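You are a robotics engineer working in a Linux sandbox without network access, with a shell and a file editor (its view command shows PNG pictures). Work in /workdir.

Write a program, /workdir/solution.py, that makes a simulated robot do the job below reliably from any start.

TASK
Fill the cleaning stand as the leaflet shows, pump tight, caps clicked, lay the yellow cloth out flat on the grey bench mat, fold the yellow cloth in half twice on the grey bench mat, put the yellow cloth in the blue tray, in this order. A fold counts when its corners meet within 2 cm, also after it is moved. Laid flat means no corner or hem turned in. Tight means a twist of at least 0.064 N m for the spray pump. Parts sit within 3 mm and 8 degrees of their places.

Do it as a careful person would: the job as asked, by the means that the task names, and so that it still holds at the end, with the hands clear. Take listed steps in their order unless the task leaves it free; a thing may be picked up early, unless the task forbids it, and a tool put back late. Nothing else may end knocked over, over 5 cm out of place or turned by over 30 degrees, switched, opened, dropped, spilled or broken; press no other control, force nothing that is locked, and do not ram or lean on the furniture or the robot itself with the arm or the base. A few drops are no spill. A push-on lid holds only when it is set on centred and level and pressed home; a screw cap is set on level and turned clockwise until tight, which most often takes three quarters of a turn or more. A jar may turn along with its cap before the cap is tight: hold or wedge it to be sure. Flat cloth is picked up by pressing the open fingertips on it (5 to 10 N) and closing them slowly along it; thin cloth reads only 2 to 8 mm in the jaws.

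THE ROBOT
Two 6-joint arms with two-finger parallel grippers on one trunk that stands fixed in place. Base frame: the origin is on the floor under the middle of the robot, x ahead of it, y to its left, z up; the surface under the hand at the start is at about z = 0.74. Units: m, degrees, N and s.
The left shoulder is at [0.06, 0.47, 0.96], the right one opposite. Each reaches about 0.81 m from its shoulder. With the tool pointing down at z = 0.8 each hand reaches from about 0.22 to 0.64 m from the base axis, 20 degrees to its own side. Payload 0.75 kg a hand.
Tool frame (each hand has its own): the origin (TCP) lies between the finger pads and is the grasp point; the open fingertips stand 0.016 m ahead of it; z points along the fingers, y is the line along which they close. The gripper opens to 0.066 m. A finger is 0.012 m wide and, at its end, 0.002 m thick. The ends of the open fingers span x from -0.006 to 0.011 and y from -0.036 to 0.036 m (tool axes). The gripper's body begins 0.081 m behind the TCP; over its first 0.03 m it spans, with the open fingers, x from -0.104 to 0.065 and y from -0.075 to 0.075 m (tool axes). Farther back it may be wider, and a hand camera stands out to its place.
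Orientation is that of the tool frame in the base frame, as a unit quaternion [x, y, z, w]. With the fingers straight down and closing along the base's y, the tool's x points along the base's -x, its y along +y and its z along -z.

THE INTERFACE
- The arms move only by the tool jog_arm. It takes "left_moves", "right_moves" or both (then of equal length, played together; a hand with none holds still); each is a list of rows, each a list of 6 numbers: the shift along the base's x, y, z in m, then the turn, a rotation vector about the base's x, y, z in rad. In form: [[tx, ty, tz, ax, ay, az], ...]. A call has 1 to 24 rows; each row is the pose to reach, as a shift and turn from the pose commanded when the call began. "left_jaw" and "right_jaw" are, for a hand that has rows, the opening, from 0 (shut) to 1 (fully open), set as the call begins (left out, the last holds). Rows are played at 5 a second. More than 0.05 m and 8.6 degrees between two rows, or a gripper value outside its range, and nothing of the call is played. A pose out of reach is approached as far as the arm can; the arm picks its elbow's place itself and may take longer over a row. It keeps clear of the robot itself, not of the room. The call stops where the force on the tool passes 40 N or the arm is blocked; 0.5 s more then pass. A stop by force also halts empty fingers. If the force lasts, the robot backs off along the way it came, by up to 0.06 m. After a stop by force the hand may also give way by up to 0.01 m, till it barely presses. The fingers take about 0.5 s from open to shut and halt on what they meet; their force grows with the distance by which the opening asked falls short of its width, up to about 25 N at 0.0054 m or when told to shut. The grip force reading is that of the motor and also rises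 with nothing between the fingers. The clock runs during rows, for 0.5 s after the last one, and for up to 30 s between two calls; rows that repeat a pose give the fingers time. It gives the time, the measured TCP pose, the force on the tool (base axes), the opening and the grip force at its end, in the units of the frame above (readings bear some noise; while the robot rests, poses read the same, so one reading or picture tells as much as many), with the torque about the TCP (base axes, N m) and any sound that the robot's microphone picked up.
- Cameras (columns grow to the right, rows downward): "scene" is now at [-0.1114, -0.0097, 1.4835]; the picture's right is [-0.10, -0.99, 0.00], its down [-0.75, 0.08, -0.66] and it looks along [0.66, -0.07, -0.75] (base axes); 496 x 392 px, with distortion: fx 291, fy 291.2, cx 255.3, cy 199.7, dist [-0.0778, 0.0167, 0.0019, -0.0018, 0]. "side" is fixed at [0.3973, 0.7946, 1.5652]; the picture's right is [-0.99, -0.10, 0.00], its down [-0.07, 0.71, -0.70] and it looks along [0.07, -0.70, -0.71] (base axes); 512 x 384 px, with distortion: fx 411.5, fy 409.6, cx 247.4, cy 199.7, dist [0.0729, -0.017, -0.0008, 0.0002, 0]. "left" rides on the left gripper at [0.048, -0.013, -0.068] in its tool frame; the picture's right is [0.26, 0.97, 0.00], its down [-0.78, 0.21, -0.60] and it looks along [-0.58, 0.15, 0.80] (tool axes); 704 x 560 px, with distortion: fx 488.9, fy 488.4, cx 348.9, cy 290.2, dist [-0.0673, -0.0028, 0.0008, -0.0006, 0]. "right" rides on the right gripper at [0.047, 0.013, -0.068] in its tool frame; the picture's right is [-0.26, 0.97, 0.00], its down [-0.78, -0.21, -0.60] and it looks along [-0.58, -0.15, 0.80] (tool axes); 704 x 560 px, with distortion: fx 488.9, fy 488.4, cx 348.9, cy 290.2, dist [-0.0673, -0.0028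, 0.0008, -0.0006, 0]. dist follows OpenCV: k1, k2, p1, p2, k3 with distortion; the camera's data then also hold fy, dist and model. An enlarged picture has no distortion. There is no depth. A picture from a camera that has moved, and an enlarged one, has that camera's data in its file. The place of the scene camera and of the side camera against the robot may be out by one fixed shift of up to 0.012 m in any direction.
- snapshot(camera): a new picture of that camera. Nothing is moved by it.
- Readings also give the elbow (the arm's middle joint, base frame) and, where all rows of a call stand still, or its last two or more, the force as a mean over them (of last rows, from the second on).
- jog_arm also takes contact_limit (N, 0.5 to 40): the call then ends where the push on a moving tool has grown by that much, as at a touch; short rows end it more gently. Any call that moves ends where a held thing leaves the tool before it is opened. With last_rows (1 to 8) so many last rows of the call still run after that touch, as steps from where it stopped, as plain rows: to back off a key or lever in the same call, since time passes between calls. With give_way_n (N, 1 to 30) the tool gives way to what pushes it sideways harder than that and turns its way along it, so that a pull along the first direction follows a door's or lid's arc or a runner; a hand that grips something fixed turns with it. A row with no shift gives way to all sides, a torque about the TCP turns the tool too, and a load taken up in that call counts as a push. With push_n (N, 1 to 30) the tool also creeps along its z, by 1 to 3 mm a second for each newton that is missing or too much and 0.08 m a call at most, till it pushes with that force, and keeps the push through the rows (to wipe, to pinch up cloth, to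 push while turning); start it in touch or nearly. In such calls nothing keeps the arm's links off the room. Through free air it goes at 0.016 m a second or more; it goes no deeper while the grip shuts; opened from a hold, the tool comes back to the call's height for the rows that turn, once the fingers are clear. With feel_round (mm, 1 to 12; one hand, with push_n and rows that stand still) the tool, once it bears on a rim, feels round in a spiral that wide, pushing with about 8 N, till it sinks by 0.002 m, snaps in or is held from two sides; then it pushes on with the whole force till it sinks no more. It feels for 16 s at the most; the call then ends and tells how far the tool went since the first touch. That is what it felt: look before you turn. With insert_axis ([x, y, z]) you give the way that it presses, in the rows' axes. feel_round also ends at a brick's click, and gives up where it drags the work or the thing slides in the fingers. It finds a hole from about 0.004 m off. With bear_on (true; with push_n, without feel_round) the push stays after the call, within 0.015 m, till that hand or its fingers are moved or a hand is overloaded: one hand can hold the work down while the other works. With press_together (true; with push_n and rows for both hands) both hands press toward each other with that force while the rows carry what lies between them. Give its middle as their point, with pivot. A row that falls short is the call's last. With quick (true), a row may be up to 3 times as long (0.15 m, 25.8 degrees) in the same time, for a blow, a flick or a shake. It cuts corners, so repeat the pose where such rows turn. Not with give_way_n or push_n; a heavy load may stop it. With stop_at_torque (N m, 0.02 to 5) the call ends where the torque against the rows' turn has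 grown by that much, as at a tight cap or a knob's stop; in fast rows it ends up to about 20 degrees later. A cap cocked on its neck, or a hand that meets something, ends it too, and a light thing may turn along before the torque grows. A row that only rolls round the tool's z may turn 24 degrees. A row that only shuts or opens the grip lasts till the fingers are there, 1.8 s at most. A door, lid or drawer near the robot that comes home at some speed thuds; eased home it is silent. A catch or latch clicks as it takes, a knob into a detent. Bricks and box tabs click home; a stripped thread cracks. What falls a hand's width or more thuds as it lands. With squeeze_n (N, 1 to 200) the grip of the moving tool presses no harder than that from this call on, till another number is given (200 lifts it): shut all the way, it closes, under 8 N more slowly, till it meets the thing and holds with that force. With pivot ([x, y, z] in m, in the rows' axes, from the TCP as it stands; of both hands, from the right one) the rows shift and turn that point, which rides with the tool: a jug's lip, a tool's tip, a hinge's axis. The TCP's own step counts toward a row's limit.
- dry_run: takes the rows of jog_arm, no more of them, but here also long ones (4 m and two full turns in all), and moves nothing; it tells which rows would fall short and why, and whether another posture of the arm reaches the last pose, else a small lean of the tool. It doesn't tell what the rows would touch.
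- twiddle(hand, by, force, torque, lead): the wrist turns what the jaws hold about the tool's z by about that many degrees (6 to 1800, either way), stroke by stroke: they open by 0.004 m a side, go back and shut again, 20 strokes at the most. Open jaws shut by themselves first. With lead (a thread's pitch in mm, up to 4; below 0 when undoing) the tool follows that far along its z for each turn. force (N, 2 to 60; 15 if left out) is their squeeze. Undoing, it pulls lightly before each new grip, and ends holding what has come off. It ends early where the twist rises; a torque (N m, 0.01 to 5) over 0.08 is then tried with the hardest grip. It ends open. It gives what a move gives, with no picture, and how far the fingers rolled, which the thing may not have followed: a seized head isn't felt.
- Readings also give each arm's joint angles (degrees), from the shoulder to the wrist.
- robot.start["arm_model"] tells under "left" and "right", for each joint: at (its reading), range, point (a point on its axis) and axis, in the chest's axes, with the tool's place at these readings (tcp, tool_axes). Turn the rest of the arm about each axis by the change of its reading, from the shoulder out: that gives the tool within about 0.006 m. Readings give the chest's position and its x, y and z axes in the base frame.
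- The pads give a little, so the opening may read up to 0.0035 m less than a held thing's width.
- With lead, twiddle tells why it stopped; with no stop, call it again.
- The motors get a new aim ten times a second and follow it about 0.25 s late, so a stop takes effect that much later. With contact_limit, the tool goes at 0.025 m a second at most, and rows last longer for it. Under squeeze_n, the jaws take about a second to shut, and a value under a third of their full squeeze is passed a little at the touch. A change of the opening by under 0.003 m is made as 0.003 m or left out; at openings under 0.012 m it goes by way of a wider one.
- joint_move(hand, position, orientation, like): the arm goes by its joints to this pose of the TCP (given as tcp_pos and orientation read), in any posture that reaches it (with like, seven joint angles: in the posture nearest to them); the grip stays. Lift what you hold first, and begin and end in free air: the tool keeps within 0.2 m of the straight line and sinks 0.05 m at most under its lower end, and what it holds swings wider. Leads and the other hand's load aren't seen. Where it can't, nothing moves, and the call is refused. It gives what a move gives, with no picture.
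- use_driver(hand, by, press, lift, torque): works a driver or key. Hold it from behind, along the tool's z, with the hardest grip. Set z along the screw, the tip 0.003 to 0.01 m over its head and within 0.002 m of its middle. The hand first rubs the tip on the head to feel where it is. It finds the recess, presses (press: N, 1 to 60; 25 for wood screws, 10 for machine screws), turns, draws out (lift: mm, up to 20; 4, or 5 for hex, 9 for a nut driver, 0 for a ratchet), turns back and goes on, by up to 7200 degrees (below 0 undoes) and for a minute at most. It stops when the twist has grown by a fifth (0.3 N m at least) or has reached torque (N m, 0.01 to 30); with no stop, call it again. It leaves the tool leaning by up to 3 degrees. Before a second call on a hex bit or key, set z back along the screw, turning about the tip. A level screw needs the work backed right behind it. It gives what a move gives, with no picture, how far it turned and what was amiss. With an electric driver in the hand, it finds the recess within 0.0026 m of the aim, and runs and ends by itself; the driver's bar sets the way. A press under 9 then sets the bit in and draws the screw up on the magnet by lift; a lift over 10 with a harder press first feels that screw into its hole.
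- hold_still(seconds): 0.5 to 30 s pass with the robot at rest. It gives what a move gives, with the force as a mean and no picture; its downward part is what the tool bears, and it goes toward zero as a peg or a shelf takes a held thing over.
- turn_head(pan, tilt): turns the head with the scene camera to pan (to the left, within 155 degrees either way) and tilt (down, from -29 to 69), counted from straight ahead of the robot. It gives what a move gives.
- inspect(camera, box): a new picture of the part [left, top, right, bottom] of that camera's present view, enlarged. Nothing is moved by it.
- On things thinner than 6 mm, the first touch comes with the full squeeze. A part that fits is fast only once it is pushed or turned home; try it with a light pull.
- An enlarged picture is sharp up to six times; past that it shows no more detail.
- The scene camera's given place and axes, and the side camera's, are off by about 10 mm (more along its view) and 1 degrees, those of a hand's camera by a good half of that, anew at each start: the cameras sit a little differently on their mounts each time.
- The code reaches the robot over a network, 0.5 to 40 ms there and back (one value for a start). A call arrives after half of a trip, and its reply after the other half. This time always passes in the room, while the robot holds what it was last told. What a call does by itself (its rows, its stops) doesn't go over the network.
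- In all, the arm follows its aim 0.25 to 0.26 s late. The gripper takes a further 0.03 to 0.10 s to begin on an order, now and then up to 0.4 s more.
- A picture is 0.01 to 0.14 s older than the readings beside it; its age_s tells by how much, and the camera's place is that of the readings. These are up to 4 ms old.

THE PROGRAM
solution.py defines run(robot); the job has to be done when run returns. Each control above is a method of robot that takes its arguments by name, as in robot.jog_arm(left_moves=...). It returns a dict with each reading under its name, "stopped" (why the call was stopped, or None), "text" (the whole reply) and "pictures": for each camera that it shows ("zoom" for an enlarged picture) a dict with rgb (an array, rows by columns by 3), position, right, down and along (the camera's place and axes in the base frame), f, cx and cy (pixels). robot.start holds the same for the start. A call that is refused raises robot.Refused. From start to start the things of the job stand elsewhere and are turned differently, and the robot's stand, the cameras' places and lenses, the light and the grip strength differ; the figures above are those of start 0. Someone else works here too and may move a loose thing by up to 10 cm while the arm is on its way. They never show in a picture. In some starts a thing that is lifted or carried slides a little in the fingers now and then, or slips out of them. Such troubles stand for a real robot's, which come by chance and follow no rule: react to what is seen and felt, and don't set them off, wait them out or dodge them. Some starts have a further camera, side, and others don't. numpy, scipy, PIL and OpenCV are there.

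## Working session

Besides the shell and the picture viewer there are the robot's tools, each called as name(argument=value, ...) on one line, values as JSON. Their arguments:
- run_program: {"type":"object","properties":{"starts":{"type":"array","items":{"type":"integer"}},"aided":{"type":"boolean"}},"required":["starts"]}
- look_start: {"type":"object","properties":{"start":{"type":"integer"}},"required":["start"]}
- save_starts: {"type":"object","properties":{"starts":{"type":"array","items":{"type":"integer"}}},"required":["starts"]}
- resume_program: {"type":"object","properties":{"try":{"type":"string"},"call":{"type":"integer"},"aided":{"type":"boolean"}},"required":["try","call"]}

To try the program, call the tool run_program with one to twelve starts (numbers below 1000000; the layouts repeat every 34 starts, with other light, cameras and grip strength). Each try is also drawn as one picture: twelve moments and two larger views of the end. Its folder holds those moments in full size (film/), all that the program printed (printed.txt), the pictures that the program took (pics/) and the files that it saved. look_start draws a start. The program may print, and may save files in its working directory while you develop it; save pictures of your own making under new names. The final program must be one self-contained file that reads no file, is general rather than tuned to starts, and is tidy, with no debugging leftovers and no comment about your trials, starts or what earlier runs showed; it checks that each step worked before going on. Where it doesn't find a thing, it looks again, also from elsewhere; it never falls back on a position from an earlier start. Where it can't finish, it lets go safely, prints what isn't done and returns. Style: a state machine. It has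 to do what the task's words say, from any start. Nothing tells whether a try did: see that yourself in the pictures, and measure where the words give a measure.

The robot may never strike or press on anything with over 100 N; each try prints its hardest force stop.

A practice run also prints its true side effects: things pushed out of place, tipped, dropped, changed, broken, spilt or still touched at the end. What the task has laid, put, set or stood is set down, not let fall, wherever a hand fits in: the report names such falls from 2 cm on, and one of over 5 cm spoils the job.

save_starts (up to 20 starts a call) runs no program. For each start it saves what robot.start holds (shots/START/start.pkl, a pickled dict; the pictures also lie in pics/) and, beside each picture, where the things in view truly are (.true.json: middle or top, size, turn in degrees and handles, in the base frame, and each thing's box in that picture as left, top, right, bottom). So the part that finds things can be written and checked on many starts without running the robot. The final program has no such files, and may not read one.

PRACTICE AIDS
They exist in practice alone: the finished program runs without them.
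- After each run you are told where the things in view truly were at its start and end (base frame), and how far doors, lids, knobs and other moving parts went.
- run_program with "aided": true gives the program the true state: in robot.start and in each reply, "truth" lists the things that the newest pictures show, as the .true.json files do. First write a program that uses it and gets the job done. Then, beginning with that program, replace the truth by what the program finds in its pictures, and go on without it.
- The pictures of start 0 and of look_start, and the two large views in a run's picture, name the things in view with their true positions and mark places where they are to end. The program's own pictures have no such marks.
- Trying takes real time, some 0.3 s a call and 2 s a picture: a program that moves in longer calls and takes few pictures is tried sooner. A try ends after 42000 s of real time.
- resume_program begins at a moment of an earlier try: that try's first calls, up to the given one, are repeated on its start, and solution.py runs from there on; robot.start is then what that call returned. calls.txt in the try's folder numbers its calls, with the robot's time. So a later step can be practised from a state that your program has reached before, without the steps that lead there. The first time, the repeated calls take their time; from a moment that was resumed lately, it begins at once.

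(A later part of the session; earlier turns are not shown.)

```bash
cd /workdir/dev; cat > t_guess.py <<'E'
from dv import *
import glob,pickle,time
pickle.dump(np.zeros(30),open('/tmp/z.pkl','wb')); np.set_printoptions(precision=0,suppress=True)
seen=set()
for d in sorted(glob.glob('/workdir/runs/0*_start*'),reverse=True):
    s=d.split('start')[-1]
    try:
        R=Run(d.split('/')[-1],'/tmp/z.pkl')
        if s in seen or R.L[3][0]!='turn_head' or R.L[4][0]!='snapshot': continue
        v=masked(R,4); tr=np.array(R.T[4]['blue tray']['centre'])
    except Exception as e: continue
    seen.add(s); t=time.time(); mat=find_mat([v]); c,e,th=search(*FIXTURES['stand'],[v],mat)
    print(s,((th.pose.p-tr-[0.097,0.577,0])*1e3)[:2],'%.2f %.2f'%(c,e),'mat',((CELLS[mat].min(0)-tr)*1e3)[:2],'%.0f'%((CELLS[mat].max(0)-tr)[1]*1e3),end=' | ')
print(time.time()-t)
E
python3 t_guess.py; cat t_rs.py
```

```text
97 [-34.   3.] 0.62 0.71 mat [-209.  -90.] 758 | 91 [-2. 12.] 0.72 0.86 mat [-189. -122.] 770 | 87 [ 17. -17.] 0.58 0.83 mat [-181. -166.] 754 | 66 [13. -3.] 0.64 0.93 mat [-179. -122.] 750 | 62 [ 6. 25.] 0.71 0.93 mat [-181.  -98.] 782 | 50 [-24.   8.] 0.69 0.88 mat [-207. -118.] 762 | 42 [-17. -14.] 0.66 0.87 mat [-167. -140.] 736 | 39 [ 15. -11.] 0.58 0.84 mat [-169. -132.] 744 | 112 [-5. 16.] 0.59 0.88 mat [-189. -102.] 770 | 96 [-20.  -1.] 0.67 0.89 mat [-201. -130.] 750 | 175 [-13.  27.] 0.55 0.84 mat [-197.  -88.] 784 | 161 [-13.  -5.] 0.69 0.91 mat [-193. -132.] 748 | 148 [14. -4.] 0.59 0.85 mat [-173. -122.] 754 | 139 [-4. -0.] 0.76 0.94 mat [-189. -134.] 762 | 110 [-1. -1.] 0.69 0.91 mat [-167. -116.] 752 | 101 [-19.  13.] 0.76 0.84 mat [-201.  -86.] 770 | 93 [14. -8.] 0.69 0.96 mat [-169. -132.] 748 | 83 [-18. -10.] 0.52 0.79 mat [-197. -134.] 742 | 80 [-1. -5.] 0.66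 0.86 mat [-185. -118.] 746 | 78 [22. 18.] 0.57 0.87 mat [-165. -110.] 770 | 76 [-11. -17.] 0.69 0.90 mat [-167. -144.] 736 | 192 [ 29. -13.] 0.61 0.82 mat [-157. -142.] 738 | 141 [ -5. -12.] 0.58 0.83 mat [-189. -140.] 740 | 102 [-32. -19.] 0.66 0.76 mat [-203. -136.] 724 | 74 [ 2. 13.] 0.69 0.86 mat [-167. -116.] 772 | 73 [-11. -21.] 0.52 0.81 mat [-205. -144.] 740 | 67 [-20.   3.] 0.72 0.82 mat [-201. -118.] 758 | 61 [23.  1.] 0.67 0.88 mat [-165. -128.] 760 | 57 [-25. -10.] 0.73 0.78 mat [-205. -122.] 742 | 55 [-1. -0.] 0.72 0.87 mat [-189. -114.] 758 | 46 [-22.  -7.] 0.70 0.88 mat [-201. -118.] 746 | 40 [-12. -11.] 0.66 0.83 mat [-167. -136.] 748 | 35 [-12.   4.] 0.74 0.89 mat [-201. -122.] 762 | 65 [14. 10.] 0.64 0.85 mat [-177. -130.] 766 | 59 [27.  4.] 0.65 0.95 mat [-165. -140.] 760 | 56 [21. -2.] 0.67 0.94 mat [-169. -130.] 754 | 48 [14. 18.] 0.58 0.79 mat [-173.  -98.] 786 | 44 [-11.  -2.] 0.57 0.77 mat [-193. -130.] 750 | 37 [3. 2.] 0.71 0.93 mat [-189. -122.] 770 | 34 [  7. -15.] 0.70 0.90 mat [-179. -144.] 740 | 127 [-13.  -8.] 0.66 0.84 mat [-193. -132.] 740 | 126 [-18. -29.] 0.67 0.84 mat [-203. -160.] 728 | 124 [-20. -19.] 0.68 0.88 mat [-205. -138.] 734 | 116 [11.  9.] 0.56 0.84 mat [-177. -122.] 778 | 114 [  9. -25.] 0.68 0.87 mat [-181. -170.] 730 | 108 [13. -1.] 0.68 0.83 mat [-167. -132.] 760 | 107 [-20. -12.] 0.53 0.86 mat [-209. -140.] 748 | 105 [29. 12.] 0.67 0.90 mat [-165. -130.] 774 | 8 [ 7. 13.] 0.71 0.94 mat [-167. -108.] 768 | 71 [ 1. -1.] 0.71 0.93 mat [-185. -126.] 762 | 38 [ 6. -4.] 0.59 0.39 mat [-177. -134.] 754 | 25 [-7.  6.] 0.71 0.94 mat [-189. -124.] 760 | 16 [12.  0.] 0.63 0.89 mat [-175. -126.] 754 | 15 [ -9. -10.] 0.55 0.78 mat [-189. -130.] 742 | 10 [ 6. -9.] 0.58 0.88 mat [-185. -142.] 750 | 1 [-12.  -5.] 0.72 0.88 mat [-197.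 -126.] 750 | 90 [-0.  2.] 0.65 0.93 mat [-193. -118.] 758 | 68 [-24.  19.] 0.72 0.88 mat [-203. -100.] 772 | 53 [-33.   2.] 0.64 0.79 mat [-209. -102.] 762 | 33 [18. 45.] 0.69 0.91 mat [-177. -102.] 802 | 5 [ 1. 15.] 0.55 0.80 mat [-185. -116.] 768 | 3 [-21.   3.] 0.69 0.82 mat [-197. -110.] 758 | 29 [-22.   7.] 0.70 0.90 mat [-205. -126.] 766 | 22 [-9. 14.] 0.70 0.72 mat [-185.  -90.] 762 | 2 [-14.  -7.] 0.64 0.89 mat [-197. -132.] 748 | 19 [-16. -12.] 0.63 0.89 mat [-213. -130.] 754 | 11 [20. 11.] 0.66 0.86 mat [-173. -122.] 770 | 0 [-26. -15.] 0.65 0.68 mat [-199. -124.] 736 | 9 [-18.  11.] 0.66 0.85 mat [-201. -110.] 770 | 7 [9. 2.] 0.67 0.93 mat [-189. -120.] 760 | 4 [ 4. 10.] 0.62 0.83 mat [-185. -126.] 766 | 18 [ 5. -1.] 0.65 0.80 mat [-167. -108.] 752 | 17 [-19.   7.] 0.67 0.88 mat [-201. -130.] 770 | 13 [-29.   5.] 0.75 0.89 mat [-205. -114.] 758 | 27 [-9.  0.] 0.66 0.80 mat [-189. -108.] 752 | 21 [  3. -17.] 0.66 0.79 mat [-177. -130.] 734 | 0.8375670909881592
"""replay a run's survey from its log"""
from dv import *
import sys
np.set_printoptions(precision=2,suppress=True,linewidth=200)
class Rep:
    class Refused(Exception): pass
    def __init__(s,name):
        s.dir='/workdir/runs/'+name; s.L=read_log(s.dir); s.n=0; s.start=dict(s.L[0][1]); s.truth={}
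        sz={'scene':(392,496),'side':(384,512)}
        s.start['pictures']={c:dict(p,rgb=np.zeros(sz.get(c,(560,704))+(3,),np.uint8)) for c,p in s.start['pics'].items()}
    def __getattr__(s,name):
        def f(**k):
            s.n+=1; nm,e=s.L[s.n]; assert nm==name,(s.n,nm,name); e=dict(e)
            for t in e.get('truth',[]): s.truth[t['name']]=t
            e['pictures']={c:dict(p,rgb=np.ascontiguousarray(cv2.imread(s.dir+'/img/%04d.png'%s.n)[...,::-1])) for c,p in e['pics'].items()}
            return e
        return f
if __name__=='__main__':
  for nm in sys.argv[1:]:
    r=Rep(nm); c=Cell(r); b=Bench(c); old=sol.search
    def search(*a,**k):
        o=old(*a,**k); print('  search %.2f %.2f'%o[:2],o[2] and o[2].pose.p*1e3); return o
    if len(sys.argv)==2: sol.search=search
    for h in HANDS: c.anchor(h,PARKED[h])
    try: b.survey()
    except Trouble as t: print(t)
    print(nm,[(n[-6:],((t.point(t.shape.height/2)-r.truth[n]['centre'])*1e3).round(0).astype(int).tolist()) for n,t in b.things.items() if n in r.truth and n in PARTS],'missing',set(PARTS)-set(b.things))
    print(c.calibration.values*1e3)
```

```bash
cd /workdir/dev; sed -i 's/    print(c.calibration.values\*1e3)/    print("rise %.1f"%(c.calibration.rise*1e3))/' t_rs.py; (python3 t_rs.py 021_start50 021_start62 021_start97 020_start101 > /tmp/a.txt 2>&1 &) ; python3 t_rs.py 021_start112 021_start87 021_start66 020_start96 2>&1 | cut -c1-260; sleep 8; cut -c1-260 /tmp/a.txt
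```

```text
021_start112 [('blower', [0, -2, 1]), (' brush', [0, -2, -1]), ('en cap', [1, -1, 0]), ('ue cap', [0, -2, -1]), ('bottle', [0, -2, 0]), ('y pump', [0, -2, 1]), ('b tube', [0, -2, -1])] missing set()
rise 0.4
021_start87 [('blower', [4, -2, 0]), (' brush', [4, -1, 0]), ('en cap', [3, -2, 0]), ('ue cap', [4, -1, 0]), ('bottle', [4, -1, 0]), ('y pump', [3, -3, 1]), ('b tube', [4, -1, -1])] missing set()
rise -1.2
021_start66 [('blower', [-1, 0, 0]), (' brush', [0, 0, -1]), ('en cap', [0, 0, 0]), ('ue cap', [-1, -1, 0]), ('bottle', [0, 0, 0]), ('y pump', [0, -1, 0]), ('b tube', [0, 1, -1])] missing set()
rise -0.4
020_start96 [('blower', [-9, 4, 0]), (' brush', [-9, 3, 0]), ('en cap', [-10, 2, -1]), ('ue cap', [-6, 5, 1]), ('bottle', [-7, 3, 1]), ('y pump', [-4, 3, 1]), ('b tube', [-6, 2, -1])] missing set()
rise 1.5
021_start50 [('blower', [5, -1, 0]), (' brush', [3, -1, -1]), ('en cap', [4, -1, 0]), ('ue cap', [4, -1, 0]), ('bottle', [3, -1, 0]), ('y pump', [4, -1, 1]), ('b tube', [4, -1, -2])] missing set()
rise 3.1
021_start62 [('blower', [-10, 5, 0]), (' brush', [-9, 4, 0]), ('en cap', [-10, 2, -1]), ('ue cap', [-6, 6, 0]), ('bottle', [-7, 4, 0]), ('y pump', [-5, 3, 0]), ('b tube', [-6, 2, -2])] missing set()
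rise 2.6
021_start97 [('blower', [-2, 7, 0]), (' brush', [-3, 4, 0]), ('en cap', [0, 3, 0]), ('ue cap', [-1, 3, 0]), ('bottle', [-3, 2, 0]), ('y pump', [0, 3, 1]), ('b tube', [1, 5, -1])] missing set()
rise -1.6
020_start101 [('blower', [-1, 0, 0]), (' brush', [-1, 0, 0]), ('en cap', [0, -1, 0]), ('ue cap', [-1, 0, 0]), ('bottle', [-1, 0, 0]), ('y pump', [-1, 0, 1]), ('b tube', [-1, -1, -2])] missing set()
rise 0.5
```

```bash
cd /workdir/dev; cat > e14.py <<'E'
exec(open('/workdir/dev/e_common.py').read())
exec(open('/workdir/dev/e_probe.py').read())
class Trial(Job):
    trials=0; fresh=False
    def fold(self):
        nxt=Job.fold(self); self.fresh=self.folds_made==2
        return nxt
    def inspect(self):
        F=self.folder; q=self.outline.quad(); corner=q[(q@sum(F.open_sides)).argmax()]
        self.cell.view('scene',corner,0.05); ns=[TAP.n]
        for yaw in (90,130,170):
            try:
                F.travel({'right':looking_at('right',at_height(corner-heading(yaw*DEG)*0.11,TABLE+0.065),yaw*DEG,corner)},JAW_SPAN)
                self.cell.view('right'); ns.append(TAP.n)
            except Trouble as t: note('  no look',yaw,t)
        probe('inspected',ns); F.park()
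    def judge_cloth(self):
        nxt=Job.judge_cloth(self)
        if self.fresh:
            self.fresh=False; self.trials+=1; self.inspect()
            if self.trials<3 and TAP.t<800 and nxt==self.stow:
                self.cloth_done=self.folds_made=0; return self.spread
        return nxt
def exp(robot):
    global JOB
    JOB=Trial(robot); MOST_TRIES.update(fold=20,spread=30)
    may=JOB.may_try; JOB.may_try=lambda a,n=None: may(a,n) and (TAP.t<950 or a in('fold','stow') and TAP.t<1080)
    JOB.run()
E
cat mock3.py | head -60; python3 mk.py e14.py && timeout 500 python3 mock3.py e14.py 2>&1 | tail -15 | cut -c1-200
```

```text
"""mock run with the probes of e9"""
import os,sys
os.makedirs('/tmp/x_start3',exist_ok=True)
from mock import *
os.chdir('/tmp/x_start3')
G=sol.__dict__; G.update(pickle=pickle,sys=sys); exec(open('/workdir/dev/'+sys.argv[1]).read(),G)
M=Mock(); G['TAP']=M; J=G['JOB']=Job(M); b,tr=layout(3); real=G['probe']
for n in MOUNTS: b.things[n].pose=seat_of(n,b.things[MOUNTS[n][0]])
J.bench.things,J.bench.mat=b.things,b.mat; J.folder=G.get('XFolder',Folder)(J.bench); F=J.folder; pl=F.work_place()+UP*0.004; X,Y=AHEAD,LEFT
sol.note=lambda *a:0
def rect(x0,x1,y0,y1): M.poly=np.array([pl+X*x0+Y*y1,pl+X*x0+Y*y0,pl+X*x1+Y*y0,pl+X*x1+Y*y1])
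def probe(tag,*a):
    if tag=='taken' and J.folds_made==1: M.poly=F.strip_places()[0]+UP*0.006
    if tag=='folded' and J.folds_made==2 and getattr(F,'final',1): q=M.poly; M.poly=np.array([(q[0]+q[3])/2,(q[1]+q[2])/2,q[2],q[3]])-X*0.06
    if tag=='laid': rect(0,.297,-.148,.148)
    if tag=='stack down': M.poly=M.poly-M.poly.mean(0)+tr+UP*0.02
    M.truth['yellow cloth']=dict(own_corners=M.poly,lies_open=1,top_z=.75); real(tag,*a)
sol.probe=probe; rect(0.05,0.2,-.14,.14)
st=J.judge_cloth; k=0
while st and k<22: print(st.__name__,'%.0f'%M.t,M.n,end='; '); st=st(); k+=1
judge_cloth 0 1; spread 0 3; judge_cloth 42 37; fold 45 40; judge_cloth 80 72; fold 84 75; Traceback (most recent call last):
  File "/workdir/dev/mock3.py", line 20, in <module>
    while st and k<22: print(st.__name__,'%.0f'%M.t,M.n,end='; '); st=st(); k+=1
                                                                      ~~^^
  File "/workdir/out/sol_src.py", line 3073, in fold
    folder.fold(quad, *plan)
    ~~~~~~~~~~~^^^^^^^^^^^^^
  File "/workdir/out/sol_src.py", line 2867, in fold
    width = self.take_corners(quad, pinches)
  File "/workdir/out/sol_src.py", line 2813, in take_corners
    raise Trouble("the fingers have caught one layer only")
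sol.Trouble: the fingers have caught one layer only
```

```bash
cd /workdir; ls; wc -l parts/*; cat dev/mock3.py
```

```text
dev
out
parts
parts_013
parts_014
parts_015
parts_016
parts_017
parts_020
parts_021
pics
runs
shots
solution.py
start0
   210 parts/p00_base.py
    66 parts/p10_kin.py
    82 parts/p20_body.py
   179 parts/p30_calib.py
    61 parts/p31_fingers.py
   205 parts/p40_arm.py
   258 parts/p50_shapes.py
   151 parts/p55_things.py
   192 parts/p60_see.py
   212 parts/p65_bench.py
   149 parts/p70_plan.py
    41 parts/p72_mover.py
   364 parts/p75_stand.py
   121 parts/p80_outline.py
   609 parts/p85_cloth.py
   206 parts/p90_job.py
  3106 total
"""mock run with the probes of e9"""
import os,sys
os.makedirs('/tmp/x_start3',exist_ok=True)
from mock import *
os.chdir('/tmp/x_start3')
G=sol.__dict__; G.update(pickle=pickle,sys=sys); exec(open('/workdir/dev/'+sys.argv[1]).read(),G)
M=Mock(); G['TAP']=M; J=G['JOB']=Job(M); b,tr=layout(3); real=G['probe']
for n in MOUNTS: b.things[n].pose=seat_of(n,b.things[MOUNTS[n][0]])
J.bench.things,J.bench.mat=b.things,b.mat; J.folder=G.get('XFolder',Folder)(J.bench); F=J.folder; pl=F.work_place()+UP*0.004; X,Y=AHEAD,LEFT
sol.note=lambda *a:0
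def rect(x0,x1,y0,y1): M.poly=np.array([pl+X*x0+Y*y1,pl+X*x0+Y*y0,pl+X*x1+Y*y0,pl+X*x1+Y*y1])
def probe(tag,*a):
    if tag=='taken' and J.folds_made==1: M.poly=F.strip_places()[0]+UP*0.006
    if tag=='folded' and J.folds_made==2 and getattr(F,'final',1): q=M.poly; M.poly=np.array([(q[0]+q[3])/2,(q[1]+q[2])/2,q[2],q[3]])-X*0.06
    if tag=='laid': rect(0,.297,-.148,.148)
    if tag=='stack down': M.poly=M.poly-M.poly.mean(0)+tr+UP*0.02
    M.truth['yellow cloth']=dict(own_corners=M.poly,lies_open=1,top_z=.75); real(tag,*a)
sol.probe=probe; rect(0.05,0.2,-.14,.14)
st=J.judge_cloth; k=0
while st and k<22: print(st.__name__,'%.0f'%M.t,M.n,end='; '); st=st(); k+=1
```

```bash
cd /workdir; cat dev/e14.py; cat dev/mk.py
```

```text
exec(open('/workdir/dev/e_common.py').read())
exec(open('/workdir/dev/e_probe.py').read())
class Trial(Job):
    trials=0; fresh=False
    def fold(self):
        nxt=Job.fold(self); self.fresh=self.folds_made==2
        return nxt
    def inspect(self):
        F=self.folder; q=self.outline.quad(); corner=q[(q@sum(F.open_sides)).argmax()]
        self.cell.view('scene',corner,0.05); ns=[TAP.n]
        for yaw in (90,130,170):
            try:
                F.travel({'right':looking_at('right',at_height(corner-heading(yaw*DEG)*0.11,TABLE+0.065),yaw*DEG,corner)},JAW_SPAN)
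                self.cell.view('right'); ns.append(TAP.n)
            except Trouble as t: note('  no look',yaw,t)
        probe('inspected',ns); F.park()
    def judge_cloth(self):
        nxt=Job.judge_cloth(self)
        if self.fresh:
            self.fresh=False; self.trials+=1; self.inspect()
            if self.trials<3 and TAP.t<800 and nxt==self.stow:
                self.cloth_done=self.folds_made=0; return self.spread
        return nxt
def exp(robot):
    global JOB
    JOB=Trial(robot); MOST_TRIES.update(fold=20,spread=30)
    may=JOB.may_try; JOB.may_try=lambda a,n=None: may(a,n) and (TAP.t<950 or a in('fold','stow') and TAP.t<1080)
    JOB.run()
"""mk.py exp.py -> solution.py = parts + experiment (which defines exp(robot))"""
import sys,build
src=build.source().replace('def run(robot)','def run_job(robot)')
src+='\n\nimport sys,traceback,pickle,time\nsys.path.insert(0,"/workdir/dev")\nfrom harness import Tap\ncv2.setNumThreads(1)\n'+open(sys.argv[1]).read()+'''
def run(robot):
    global note,TAP
    TAP=Tap(robot); note=TAP.note
    try: exp(TAP)
    except Exception: note(traceback.format_exc())
    TAP.end()
'''
open('/workdir/solution.py','w').write(src); compile(src,'solution.py','exec')
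```

```bash
cd /workdir/dev; sed -i 's/^sol.note=lambda \*a:0/sol.note=lambda *a:0; sol.TWO_LAYERS=0/' mock3.py; time python3 mock3.py e14.py 2>&1 | tail -5; cat ../parts/p75_stand.py
```

```text
judge_cloth 0 1; spread 0 3; judge_cloth 42 37; fold 45 40; judge_cloth 80 72; fold 84 75; judge_cloth 108 106; stow 112 109; judge_cloth 142 135; finish 144 138; # ---------------------------------------------------------------- filling the stand

CLICK_FORCES = range(9, 76, 6)
COLLAR_GRIP, COLLAR_SQUEEZE = (0.0645, 0.014, 0.002), 16
STROKE_STEP, TURN_BETWEEN_LOOKS = 8 * DEG, 300 * DEG
THREAD_TURNS, THREAD_TRAVEL, BOTTLE_PLAY = 740 * DEG, 0.0035, 0.006
TIGHT_TWIST, STUCK_STROKES = 0.14, 2  # the twist as the wrist reads it, with its own friction
NUDGES = np.array([[0, 0, 0]] * 3 + [[1, 1, 0], [-1, -1, 0], [1, -1, 0], [-1, 1, 0]] * 2) * 1.3 * MM


class Fitter(Mover):
    """Picks the parts up and mounts them."""

    def __init__(self, bench):
        super().__init__(bench)
        self.hand, self.load, self.origin, self.sighted = "left", None, None, None
        self.wedge, self.turned, self.stuck = 8, 0.0, 0.0

    @property
    def arm(self):
        return self.cell.arms[self.hand]

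    def use(self, hand):
        self.park(set(HANDS) - {hand})
        self.hand = hand

    def glide(self, *legs):
        """Go straight from pose to pose; each leg is a pose and the length of the rows that lead to it."""
        starts = [self.arm.pose] + [pose for pose, _ in legs]
        self.cell.follow({self.hand: [pose for start, (end, step) in zip(starts, legs)
                                      for pose in straight(self.hand, start, end, step)]})

    def plan(self, name):
        """The next transfer of a part, and whether it leads to the part's seat."""
        start, end = self.bench.things[name].pose, Pose(self.bench.seat(name).p, np.eye(3))
        direct = self.planner.transfer(name, start, end, entry_of(name))
        if direct and direct.cost < 90 + 30 * self.planner.boldness:
            return direct, True
        relay = self.planner.relay(name, start, end, entry_of(name))
        if not direct and not relay:
            raise Trouble(f"no grip on the {name} is within reach")
        return (relay, False) if relay and (not direct or relay.cost < direct.cost) else (direct, True)

    def hover_over(self, grip, tool, gap):
        """Go near a part with open fingers, and look whether and exactly where it is; returns the tool pose to suit."""
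        name = grip.name
        thing = self.bench.things[name]
        before = thing.pose
        self.travel({self.hand: tool * HOVER}, grip.opening(gap))
        views, others = [self.cell.view(self.hand)], self.bench.others(name)
        self.bench.glimpses = views
        found, seated = Thing(thing.shape, before), self.bench.is_by_seat(name)
        edges = fit_edges(found, views, wobble(1.5 * MM, 1.5 * MM, 2 * DEG), others) if seated else home_in(found, views, others)
        if seated and edges < 0.55:
            found, edges = self.bench.on_seat(name, self.bench.seat(name), views)
        note("  hover", name, edges, before.offset_to(found.pose)[:3] * 1e3)
        if edges < (0.35 if seated else 0.52):
            self.bench.forget(name)
            raise Trouble(f"the {name} is not where it was")
        thing.pose = found.pose
        tool = (found.pose * before.inverse() * tool if is_lying(thing)
                else tool.shifted(found.point(grip.height) - before.world(UP * grip.height)))
        self.check_room(name, tool, -0.002)
        return tool

    def check_room(self, name, tool, least):
        base = [MOUNTS[name][0]] if MOUNTS[name][0] in PARTS else []
        if self.bench.arm_room(self.hand, tool, self.arm.width, [name] + base) < least:
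            raise Trouble(f"the {name} needs another grip")

    def reach_round(self, grip, tool):
        """Bring the open fingers round a part."""
        self.glide((tool.toward(tool * HOVER, 0.25), 0.025), (tool, 0.008))
        note("  at", self.arm.pose.offset_to(tool)[:3] * 1e3)
        if length(self.arm.pose.p - tool.p) > 0.007:
            raise Trouble(f"the fingers did not get round the {grip.name}")

    def close_on(self, grip, squeeze):
        opening, self.cell.heard, self.bench.glimpses = self.arm.width, "", []
        self.cell.grip({self.hand: 0}, 2, squeeze_n=squeeze)
        note("  width", self.arm.width * 1e3, grip.width * 1e3)
        if not 0.65 * grip.width < self.arm.width < grip.width + 0.004:
            self.let_go(opening)
            self.bench.glimpses = [self.cell.view(self.hand)]
            self.bench.forget(grip.name)
            raise Trouble(f"the fingers did not close on the {grip.name}")

    def pick(self, transfer):
        grip = transfer.grip
        self.use(transfer.hand)
        self.reach_round(grip, self.hover_over(grip, transfer.pick.tool, transfer.pick.gap))
        self.close_on(grip, grip.part.squeeze)
        part = self.bench.things.pop(grip.name)
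        axis = self.arm.pose.R.T @ part.pose.R[:, 2] * [1, 0, 1]
        middle = self.arm.pose.local(part.point(grip.height)) * [1, 0, 1]
        grip.held = Pose(middle - unit(axis) * grip.height, turn_between(grip.held.R[:, 2], axis) @ grip.held.R)
        self.load, self.origin = grip, part.pose
        self.glide((self.arm.pose.shifted(UP * 0.03), 0.012))
        self.check_hold()

    def has_lost_load(self):
        return self.arm.width < self.load.width * (0.78 if "left the tool" in self.cell.heard else 0.4)

    def check_hold(self):
        if self.has_lost_load():
            raise Trouble(f"the {self.load.name} has slipped out of the fingers")

    def carry(self, goal):
        self.travel({self.hand: goal}, load=self.load)
        self.check_hold()

    def let_go(self, width):
        """Open the fingers and draw them back."""
        self.cell.grip({self.hand: width}, squeeze_n=200)
        self.load = None
        clear = self.arm.pose * HOVER
        self.glide((self.arm.pose.toward(clear, 0.3), 0.01), (clear, 0.025))
        if not self.arm.anchored:
            self.cell.anchor(self.hand, clear)

    def set_down(self, tool, place):
        """Put the load down at a place on the bench, with the tool about at that pose."""
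        def sight():
            self.refit_load([self.cell.view(self.hand)])
            return place

        grip, block = self.load, self.bench.things.get("block")
        if block and block.distance(place.p[None])[0] < 0:
            self.carry(tool.shifted(UP * 0.045))
            self.insert(sight, block.shape.height - HOLE_FLOOR)
        else:
            self.carry(tool.shifted(UP * 0.028))
            self.glide((self.tool_for(sight()).shifted(-UP * 0.002), 0.007))
        self.let_go(grip.opening(0.012))
        self.bench.things[grip.name] = Thing(grip.part.shape, place)
        if home_in(self.bench.things[grip.name], [self.cell.view(self.hand)], self.bench.others(grip.name)) < 0.45:
            self.bench.forget(grip.name)
            raise Trouble(f"the {grip.name} did not stay where it was put")

    def put_back(self):
        """Put the load down where it was taken, or else on a free spot; if that has failed before, right below the hand."""
        grip, origin, self.origin = self.load, self.origin, None
        if self.has_lost_load():
            self.let_go(grip.opening(0.012))
            self.bench.glimpses = [self.cell.view(self.hand)]
            return
        for place in [origin] + self.planner.free_places(grip.name) if origin else []:
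            stance = self.planner.stance(self.hand, grip, place, LEAVING_GAPS, 0.03)
            if stance.tool:
                return self.set_down(stance.tool, place)
        drop = (self.arm.pose * grip.held).world(grip.part.skin)[:, 2].min() - TABLE
        path = straight(self.hand, self.arm.pose, self.arm.pose.shifted(-UP * drop), 0.007)
        self.cell.play({self.hand: self.arm.aims_along(path)}, contact_limit=20)
        self.let_go(grip.opening(0.012))

    def tool_for(self, place):
        """The tool pose, turned as little as may be, that holds the load's axis on that of the place."""
        held, tool = self.load.held, self.arm.pose
        R = turn_between(tool.R @ held.R[:, 2], place.R[:, 2]) @ tool.R
        return Pose(place.p - R @ held.p, R)

    def refit_load(self, views):
        """Find how the part sits in the fingers now."""
        grip, held, tool, others = self.load, self.load.held, self.arm.pose, self.bench.others()
        thing, pivot = Thing(grip.part.held_shape, tool * held), tool.R @ held.R[:, 2] * grip.height
        x, y, z = tool.R.T
        freedom = twists([x * 1.5 * MM, y * 0.5 * MM, z * 1.5 * MM], [y * 2.5 * DEG, x * 0.7 * DEG, z * 0.7 * DEG], pivot)
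        edges = fit_edges(thing, views, freedom, others)
        if edges < 0.6:
            other = Thing(thing.shape, tool * held)
            for step in (2.0, 1.0):
                steps = np.arange(-6, 7)[:, None] * step
                take_best(other, views, grid_of(twists(steps * x * MM), twists(steps * z * MM),
                                                twists(turns=steps * y * 2 * DEG, about=pivot)), others, step * MM)
            edges, thing = max((edges, thing), (fit_edges(other, views, freedom, others) - 0.03, other), key=lambda pair: pair[0])
        note("  in hand", edges, (tool.inverse() * thing.pose).p * 1e3 - held.p * 1e3,
             angle_between(thing.pose.R[:, 2], tool.R @ held.R[:, 2]) / DEG)
        if edges > 0.42:
            grip.held = tool.inverse() * thing.pose

    def range_load(self, hand_view, head_view):
        """The hand's camera tells poorly how far off the load's foot is; the head's camera may tell it better."""
        tool, others = self.arm.pose, self.bench.others()
        first, second = (Thing(self.load.part.held_shape, tool * self.load.held) for _ in range(2))
        ray = unit(first.pose.p - hand_view.pose.p)
        side = unit(np.cross(ray, first.pose.p - head_view.pose.p))
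        steps = np.arange(-5, 6)[:, None] * MM
        take_best(second, [head_view], grid_of(twists(steps * 0.8 * ray), twists(steps * 0.5 * side)), others)
        shares = [fit_edges(thing, [head_view], twists([ray * slack, side * slack / 2]), others, (1.2, 0.9))
                  for thing, slack in ((first, 0.1 * MM), (second, 1.5 * MM))]
        note("  ranged", np.round(shares, 2), (second.pose.p - first.pose.p) * 1e3)
        if shares[1] > max(0.55, shares[0] + 0.12):
            self.load.held = tool.inverse() * second.pose

    def sight_seat(self):
        """Look at the held part and its seat together; returns the seat as the hand's camera has it."""
        bench, name = self.bench, self.load.name
        base_name = MOUNTS[name][0]
        base = bench.things[base_name]
        rim = seat_of(name, base).p + UP * entry_of(name)
        views = [self.cell.view(self.hand), self.cell.view("scene", rim + UP * 0.02, 0.07)]
        others = bench.others(base_name) + [Thing(PARTS[name].shape, self.arm.pose * self.load.held)]
        if base_name != "stand":
            note("  base", fit_edges(base, views, wobble(0.7 * MM, 0.5 * MM, 1 * DEG), others))
        near = Thing(base.shape, base.pose)
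        near_edges = fit_edges(near, views[:1], twists(np.diag([1.5, 1.5, 0.5]) * MM), others)
        far = Thing(base.shape, near.pose)
        far_edges = fit_edges(far, views[1:], twists(views[1].pose.R.T[:2] * 2 * MM), others)
        note("  sight", near_edges, far_edges, (near.pose.p - base.pose.p) * 1e3, (far.pose.p - near.pose.p) * 1e3)
        if base_name == "stand" and max(near_edges, far_edges) < 0.4:
            raise Trouble("the stand is not where it was")
        if not self.sighted or min(near_edges, far_edges) > 0.6:
            self.sighted = seat_of(name, near), near.pose.p - far.pose.p
        seat, head_error = self.sighted
        views[1].pose = views[1].pose.shifted(head_error)
        self.refit_load(views)
        self.range_load(*views)
        return seat

    def insert(self, sight, entry):
        """Lower the load that deep into the seat that sight returns; where it lands on the rim, lift it and look again.

        A part that lands on the rim tips toward the hole and takes the hand along, which shows the way.
        """
        hint, caught = np.zeros(3), max(entry - 0.0075, 0.003)
        self.cell.heard, self.sighted = "", None
        for nudge in NUDGES:
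            seat, width = sight(), self.arm.width
            goal = self.tool_for(Pose(seat.p + nudge + hint, np.eye(3)))
            self.check_room(self.load.name, goal, -0.005)
            self.glide((goal.shifted(UP * (entry + 0.006)), 0.008), (goal.shifted(UP * caught), 0.004))
            off = self.arm.pose.p - goal.p - UP * caught
            note("  caught", off * 1e3)
            hint = unit(at_height(off, 0)) * 1.0 * MM if length(off[:2]) > 2 * MM else hint / 2
            if off[2] < 1.3 * MM and (length(off[:2]) < 2.8 * MM or off[2] < -2 * MM):
                self.glide((goal.shifted(-UP * 0.0015), 0.005))
                note("  in", goal.offset_to(self.arm.pose)[:3] * 1e3, (self.arm.width - width) * 1e3)
                if self.arm.pose.p[2] < goal.p[2] + 0.006 and self.arm.width > width - 0.002:
                    return seat
            self.glide((goal.shifted(UP * (entry + 0.017)), 0.008))
            self.check_hold()
        raise Trouble(f"the {self.load.name} does not go into its place")

    def press_home(self, name):
        """Press on the cap with the shut fingertips, harder and harder, till it clicks; returns whether it did."""
        cap, R = self.bench.things[name], self.arm.pose.R
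        tips = np.concatenate(finger_pieces(0)[:2]) @ R.T
        weights = np.exp((tips[:, 2].min() - tips[:, 2]) / (0.7 * MM))
        touch = Pose(cap.point(cap.shape.height) - weights @ tips / weights.sum(), R)
        self.travel({self.hand: touch.shifted(UP * 0.025)}, 0)
        self.cell.heard = ""
        self.glide((touch.shifted(UP * 0.008), 0.008), (touch.shifted(-UP * 0.001), 0.003))
        rest = self.arm.aim
        for force in CLICK_FORCES:
            if "snap" not in self.cell.heard and self.arm.anchored and self.arm.force[2] < 33:
                self.cell.play({self.hand: [rest + self.arm.pushing(-UP * force)] * 2})
                note("  press", force, (self.arm.pose.p - touch.p) * 1e3, self.arm.force)
        self.glide((self.arm.pose.shifted(UP * 0.02), 0.008))
        self.let_go(0.04)
        return "snap" in self.cell.heard

    def check_mount(self, name, seat):
        """Look whether the part sits in its place; if it leans or stands proud there, note how."""
        thing, edges = self.bench.on_seat(name, seat, [self.cell.view(self.hand)])
        note("  mounted", name, edges, (thing.pose.p - seat.p) * 1e3, angle_between(thing.pose.R[:, 2], UP) / DEG)
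        if edges < 0.4:
            self.bench.forget(name)
            raise Trouble(f"the {name} is not in its place")
        self.bench.things[name] = thing
        if not sits_right(name, thing, seat):
            self.bench.mounted.discard(name)
            raise Trouble(f"the {name} does not sit right")
        if name in HOLES:
            thing.pose.p[2] = seat.p[2]
        self.bench.mounted.add(name)

    def screwing_stroke(self, grip):
        """The longest clockwise run of tool poses over the pump's collar that is clear; they lean where the arm falls short."""
        collar, runs = self.bench.things["spray pump"].point(grip.height), []
        for lean in range(0, 11, 2):
            leaning = turn(np.cross(UP, unit(at_height(SHOULDER["left"] - collar, 0))) * lean * DEG)
            tools = [Pose(collar, leaning @ rot_z(-yaw)) * UNTURNED.shifted(-UP * grip.height) * grip.held.inverse()
                     for yaw in np.arange(0, 2 * np.pi, STROKE_STEP)]
            clear = [all(within_reach("left", pose, bend * DEG)
                         and self.bench.arm_room("left", pose, grip.opening(0.014), ["spray pump", "spray bottle"]) > 0.003
                         for pose, bend in ((tool, 24), (tool * HOVER, 14))) for tool in tools]
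            for fits, run in itertools.groupby(zip(clear * 2, tools * 2), key=lambda pair: pair[0]):
                run = [tool for _, tool in run]
                if fits and len(run) > 7:
                    runs.append((len(run) - 5 * lean, run))
        if not runs:
            raise Trouble("the hand has no room to turn the pump")
        return max(runs, key=lambda run: run[0])[1]

    def wedging(self, q, collar):
        """How the joints have to be led aside at these angles, for one finger to jam the bottle in its hole.

        The shoulder and the elbow take no part: their friction holds them, and it would swamp the force reading.
        """
        tool, slopes = self.cell.calibration.tool_pose(self.hand, q), jacobian(self.hand, q)[:3]
        side, drift = unit(at_height(tool.R[:, 1], 0)), tool.world(collar) - self.arm.pose.world(collar)
        lead = COMPLIANCE * (self.wedge * side @ slopes) * [1, 0, 0, 1, 1, 0]
        lead[3:5] += np.linalg.lstsq(slopes[:2, 3:5], (side * BOTTLE_PLAY - drift)[:2], rcond=None)[0]
        return lead

    def twist(self, grip, count):
        """Turn the held pump by the wrist, by that many steps or till it sticks; returns how many it made.

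        To start the thread, the pump is pressed down, and at first not wedged.
        """
        arm, starting, done, stiff, free = self.arm, not self.turned, 0, 0, False
        rest = arm.aims_along([arm.pose.shifted(-UP * 0.002)])[0] + arm.pushing(-UP * 4) if starting else arm.resting()
        rolls = np.outer(np.arange(count), np.eye(6)[5]) * STROKE_STEP
        aims = [rest + roll + self.wedging(arm.q + roll, grip.held.world(UP * grip.height)) * (ramp(k, 6, 12) if starting else 1)
                for k, roll in enumerate(rolls)]
        while done < count and stiff < 2:
            rows = aims[done:done + (2 if stiff else 3 if self.stuck else 5)]
            stopped = self.cell.play({self.hand: rows})
            done, self.turned = done + len(rows), self.turned + len(rows) * STROKE_STEP
            if stopped or arm.width < 0.018:
                self.wedge *= 0.85 if stopped and "force" in stopped else 1
                self.shake_off()
                raise Trouble("the stroke was cut short")
            twist = -arm.torque @ forward(self.hand, arm.q).R[:, 2]
            note("  twisted", done, "%.2f" % twist, (arm.pose.p - self.bench.things["spray pump"].point(0.0785)) * 1e3, arm.force, arm.width)
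            probe("twist")
            stiff = stiff + 1 if twist > TIGHT_TWIST else 0
            free = free or done > 3 and not stiff
        self.stuck = np.clip(self.stuck + (stiff == 2) - 0.5 * free, 0, STUCK_STROKES - (self.turned < THREAD_TURNS))
        self.cell.play({self.hand: [rest + rolls[done - 1]]})
        return done

    def shake_off(self):
        """Open the fingers as wide as there is room, for the collar may cling to a fingertip."""
        roomy = [width for width in (0.044, 0.048, 0.054)
                 if self.bench.arm_room(self.hand, self.arm.pose, width, ["spray pump", "spray bottle"]) > 0.001]
        self.cell.grip({self.hand: max(roomy, default=0.04)}, 2, squeeze_n=200)

    def tighten(self):
        """Screw the pump on till stroke after stroke sticks, or it is time to look at it; returns whether they did.

        A stroke that sticks only after some way counts half: the pump may just have come home, or the bottle has turned along.
        """
        self.use("left")
        grip = Grip("spray pump", 0, *COLLAR_GRIP)
        tools = self.screwing_stroke(grip)
        first = self.hover_over(grip, tools[0], 0.014)
        tools, before = [tool.shifted(first.p - tools[0].p) for tool in tools], self.turned
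        while True:
            self.reach_round(grip, tools[0])
            self.close_on(grip, COLLAR_SQUEEZE)
            done = self.twist(grip, len(tools))
            self.shake_off()
            if self.stuck >= STUCK_STROKES or self.turned - before > TURN_BETWEEN_LOOKS * (1 + self.stuck):
                self.let_go(grip.opening(0.014))
                return self.stuck >= STUCK_STROKES
            self.cell.grip({self.hand: grip.opening(0.014)})
            self.cell.follow({self.hand: [tool.toward(tool * HOVER, 0.2) for tool in tools[done - 1::-1]]})

    def screwed_down(self):
        """How far the pump has gone down the bottle's neck."""
        seat = self.bench.seat("spray pump")
        self.check_mount("spray pump", seat)
        return seat.p[2] - self.bench.things["spray pump"].pose.p[2]
real	0m4.348s
user	0m4.459s
sys	0m0.090s
```

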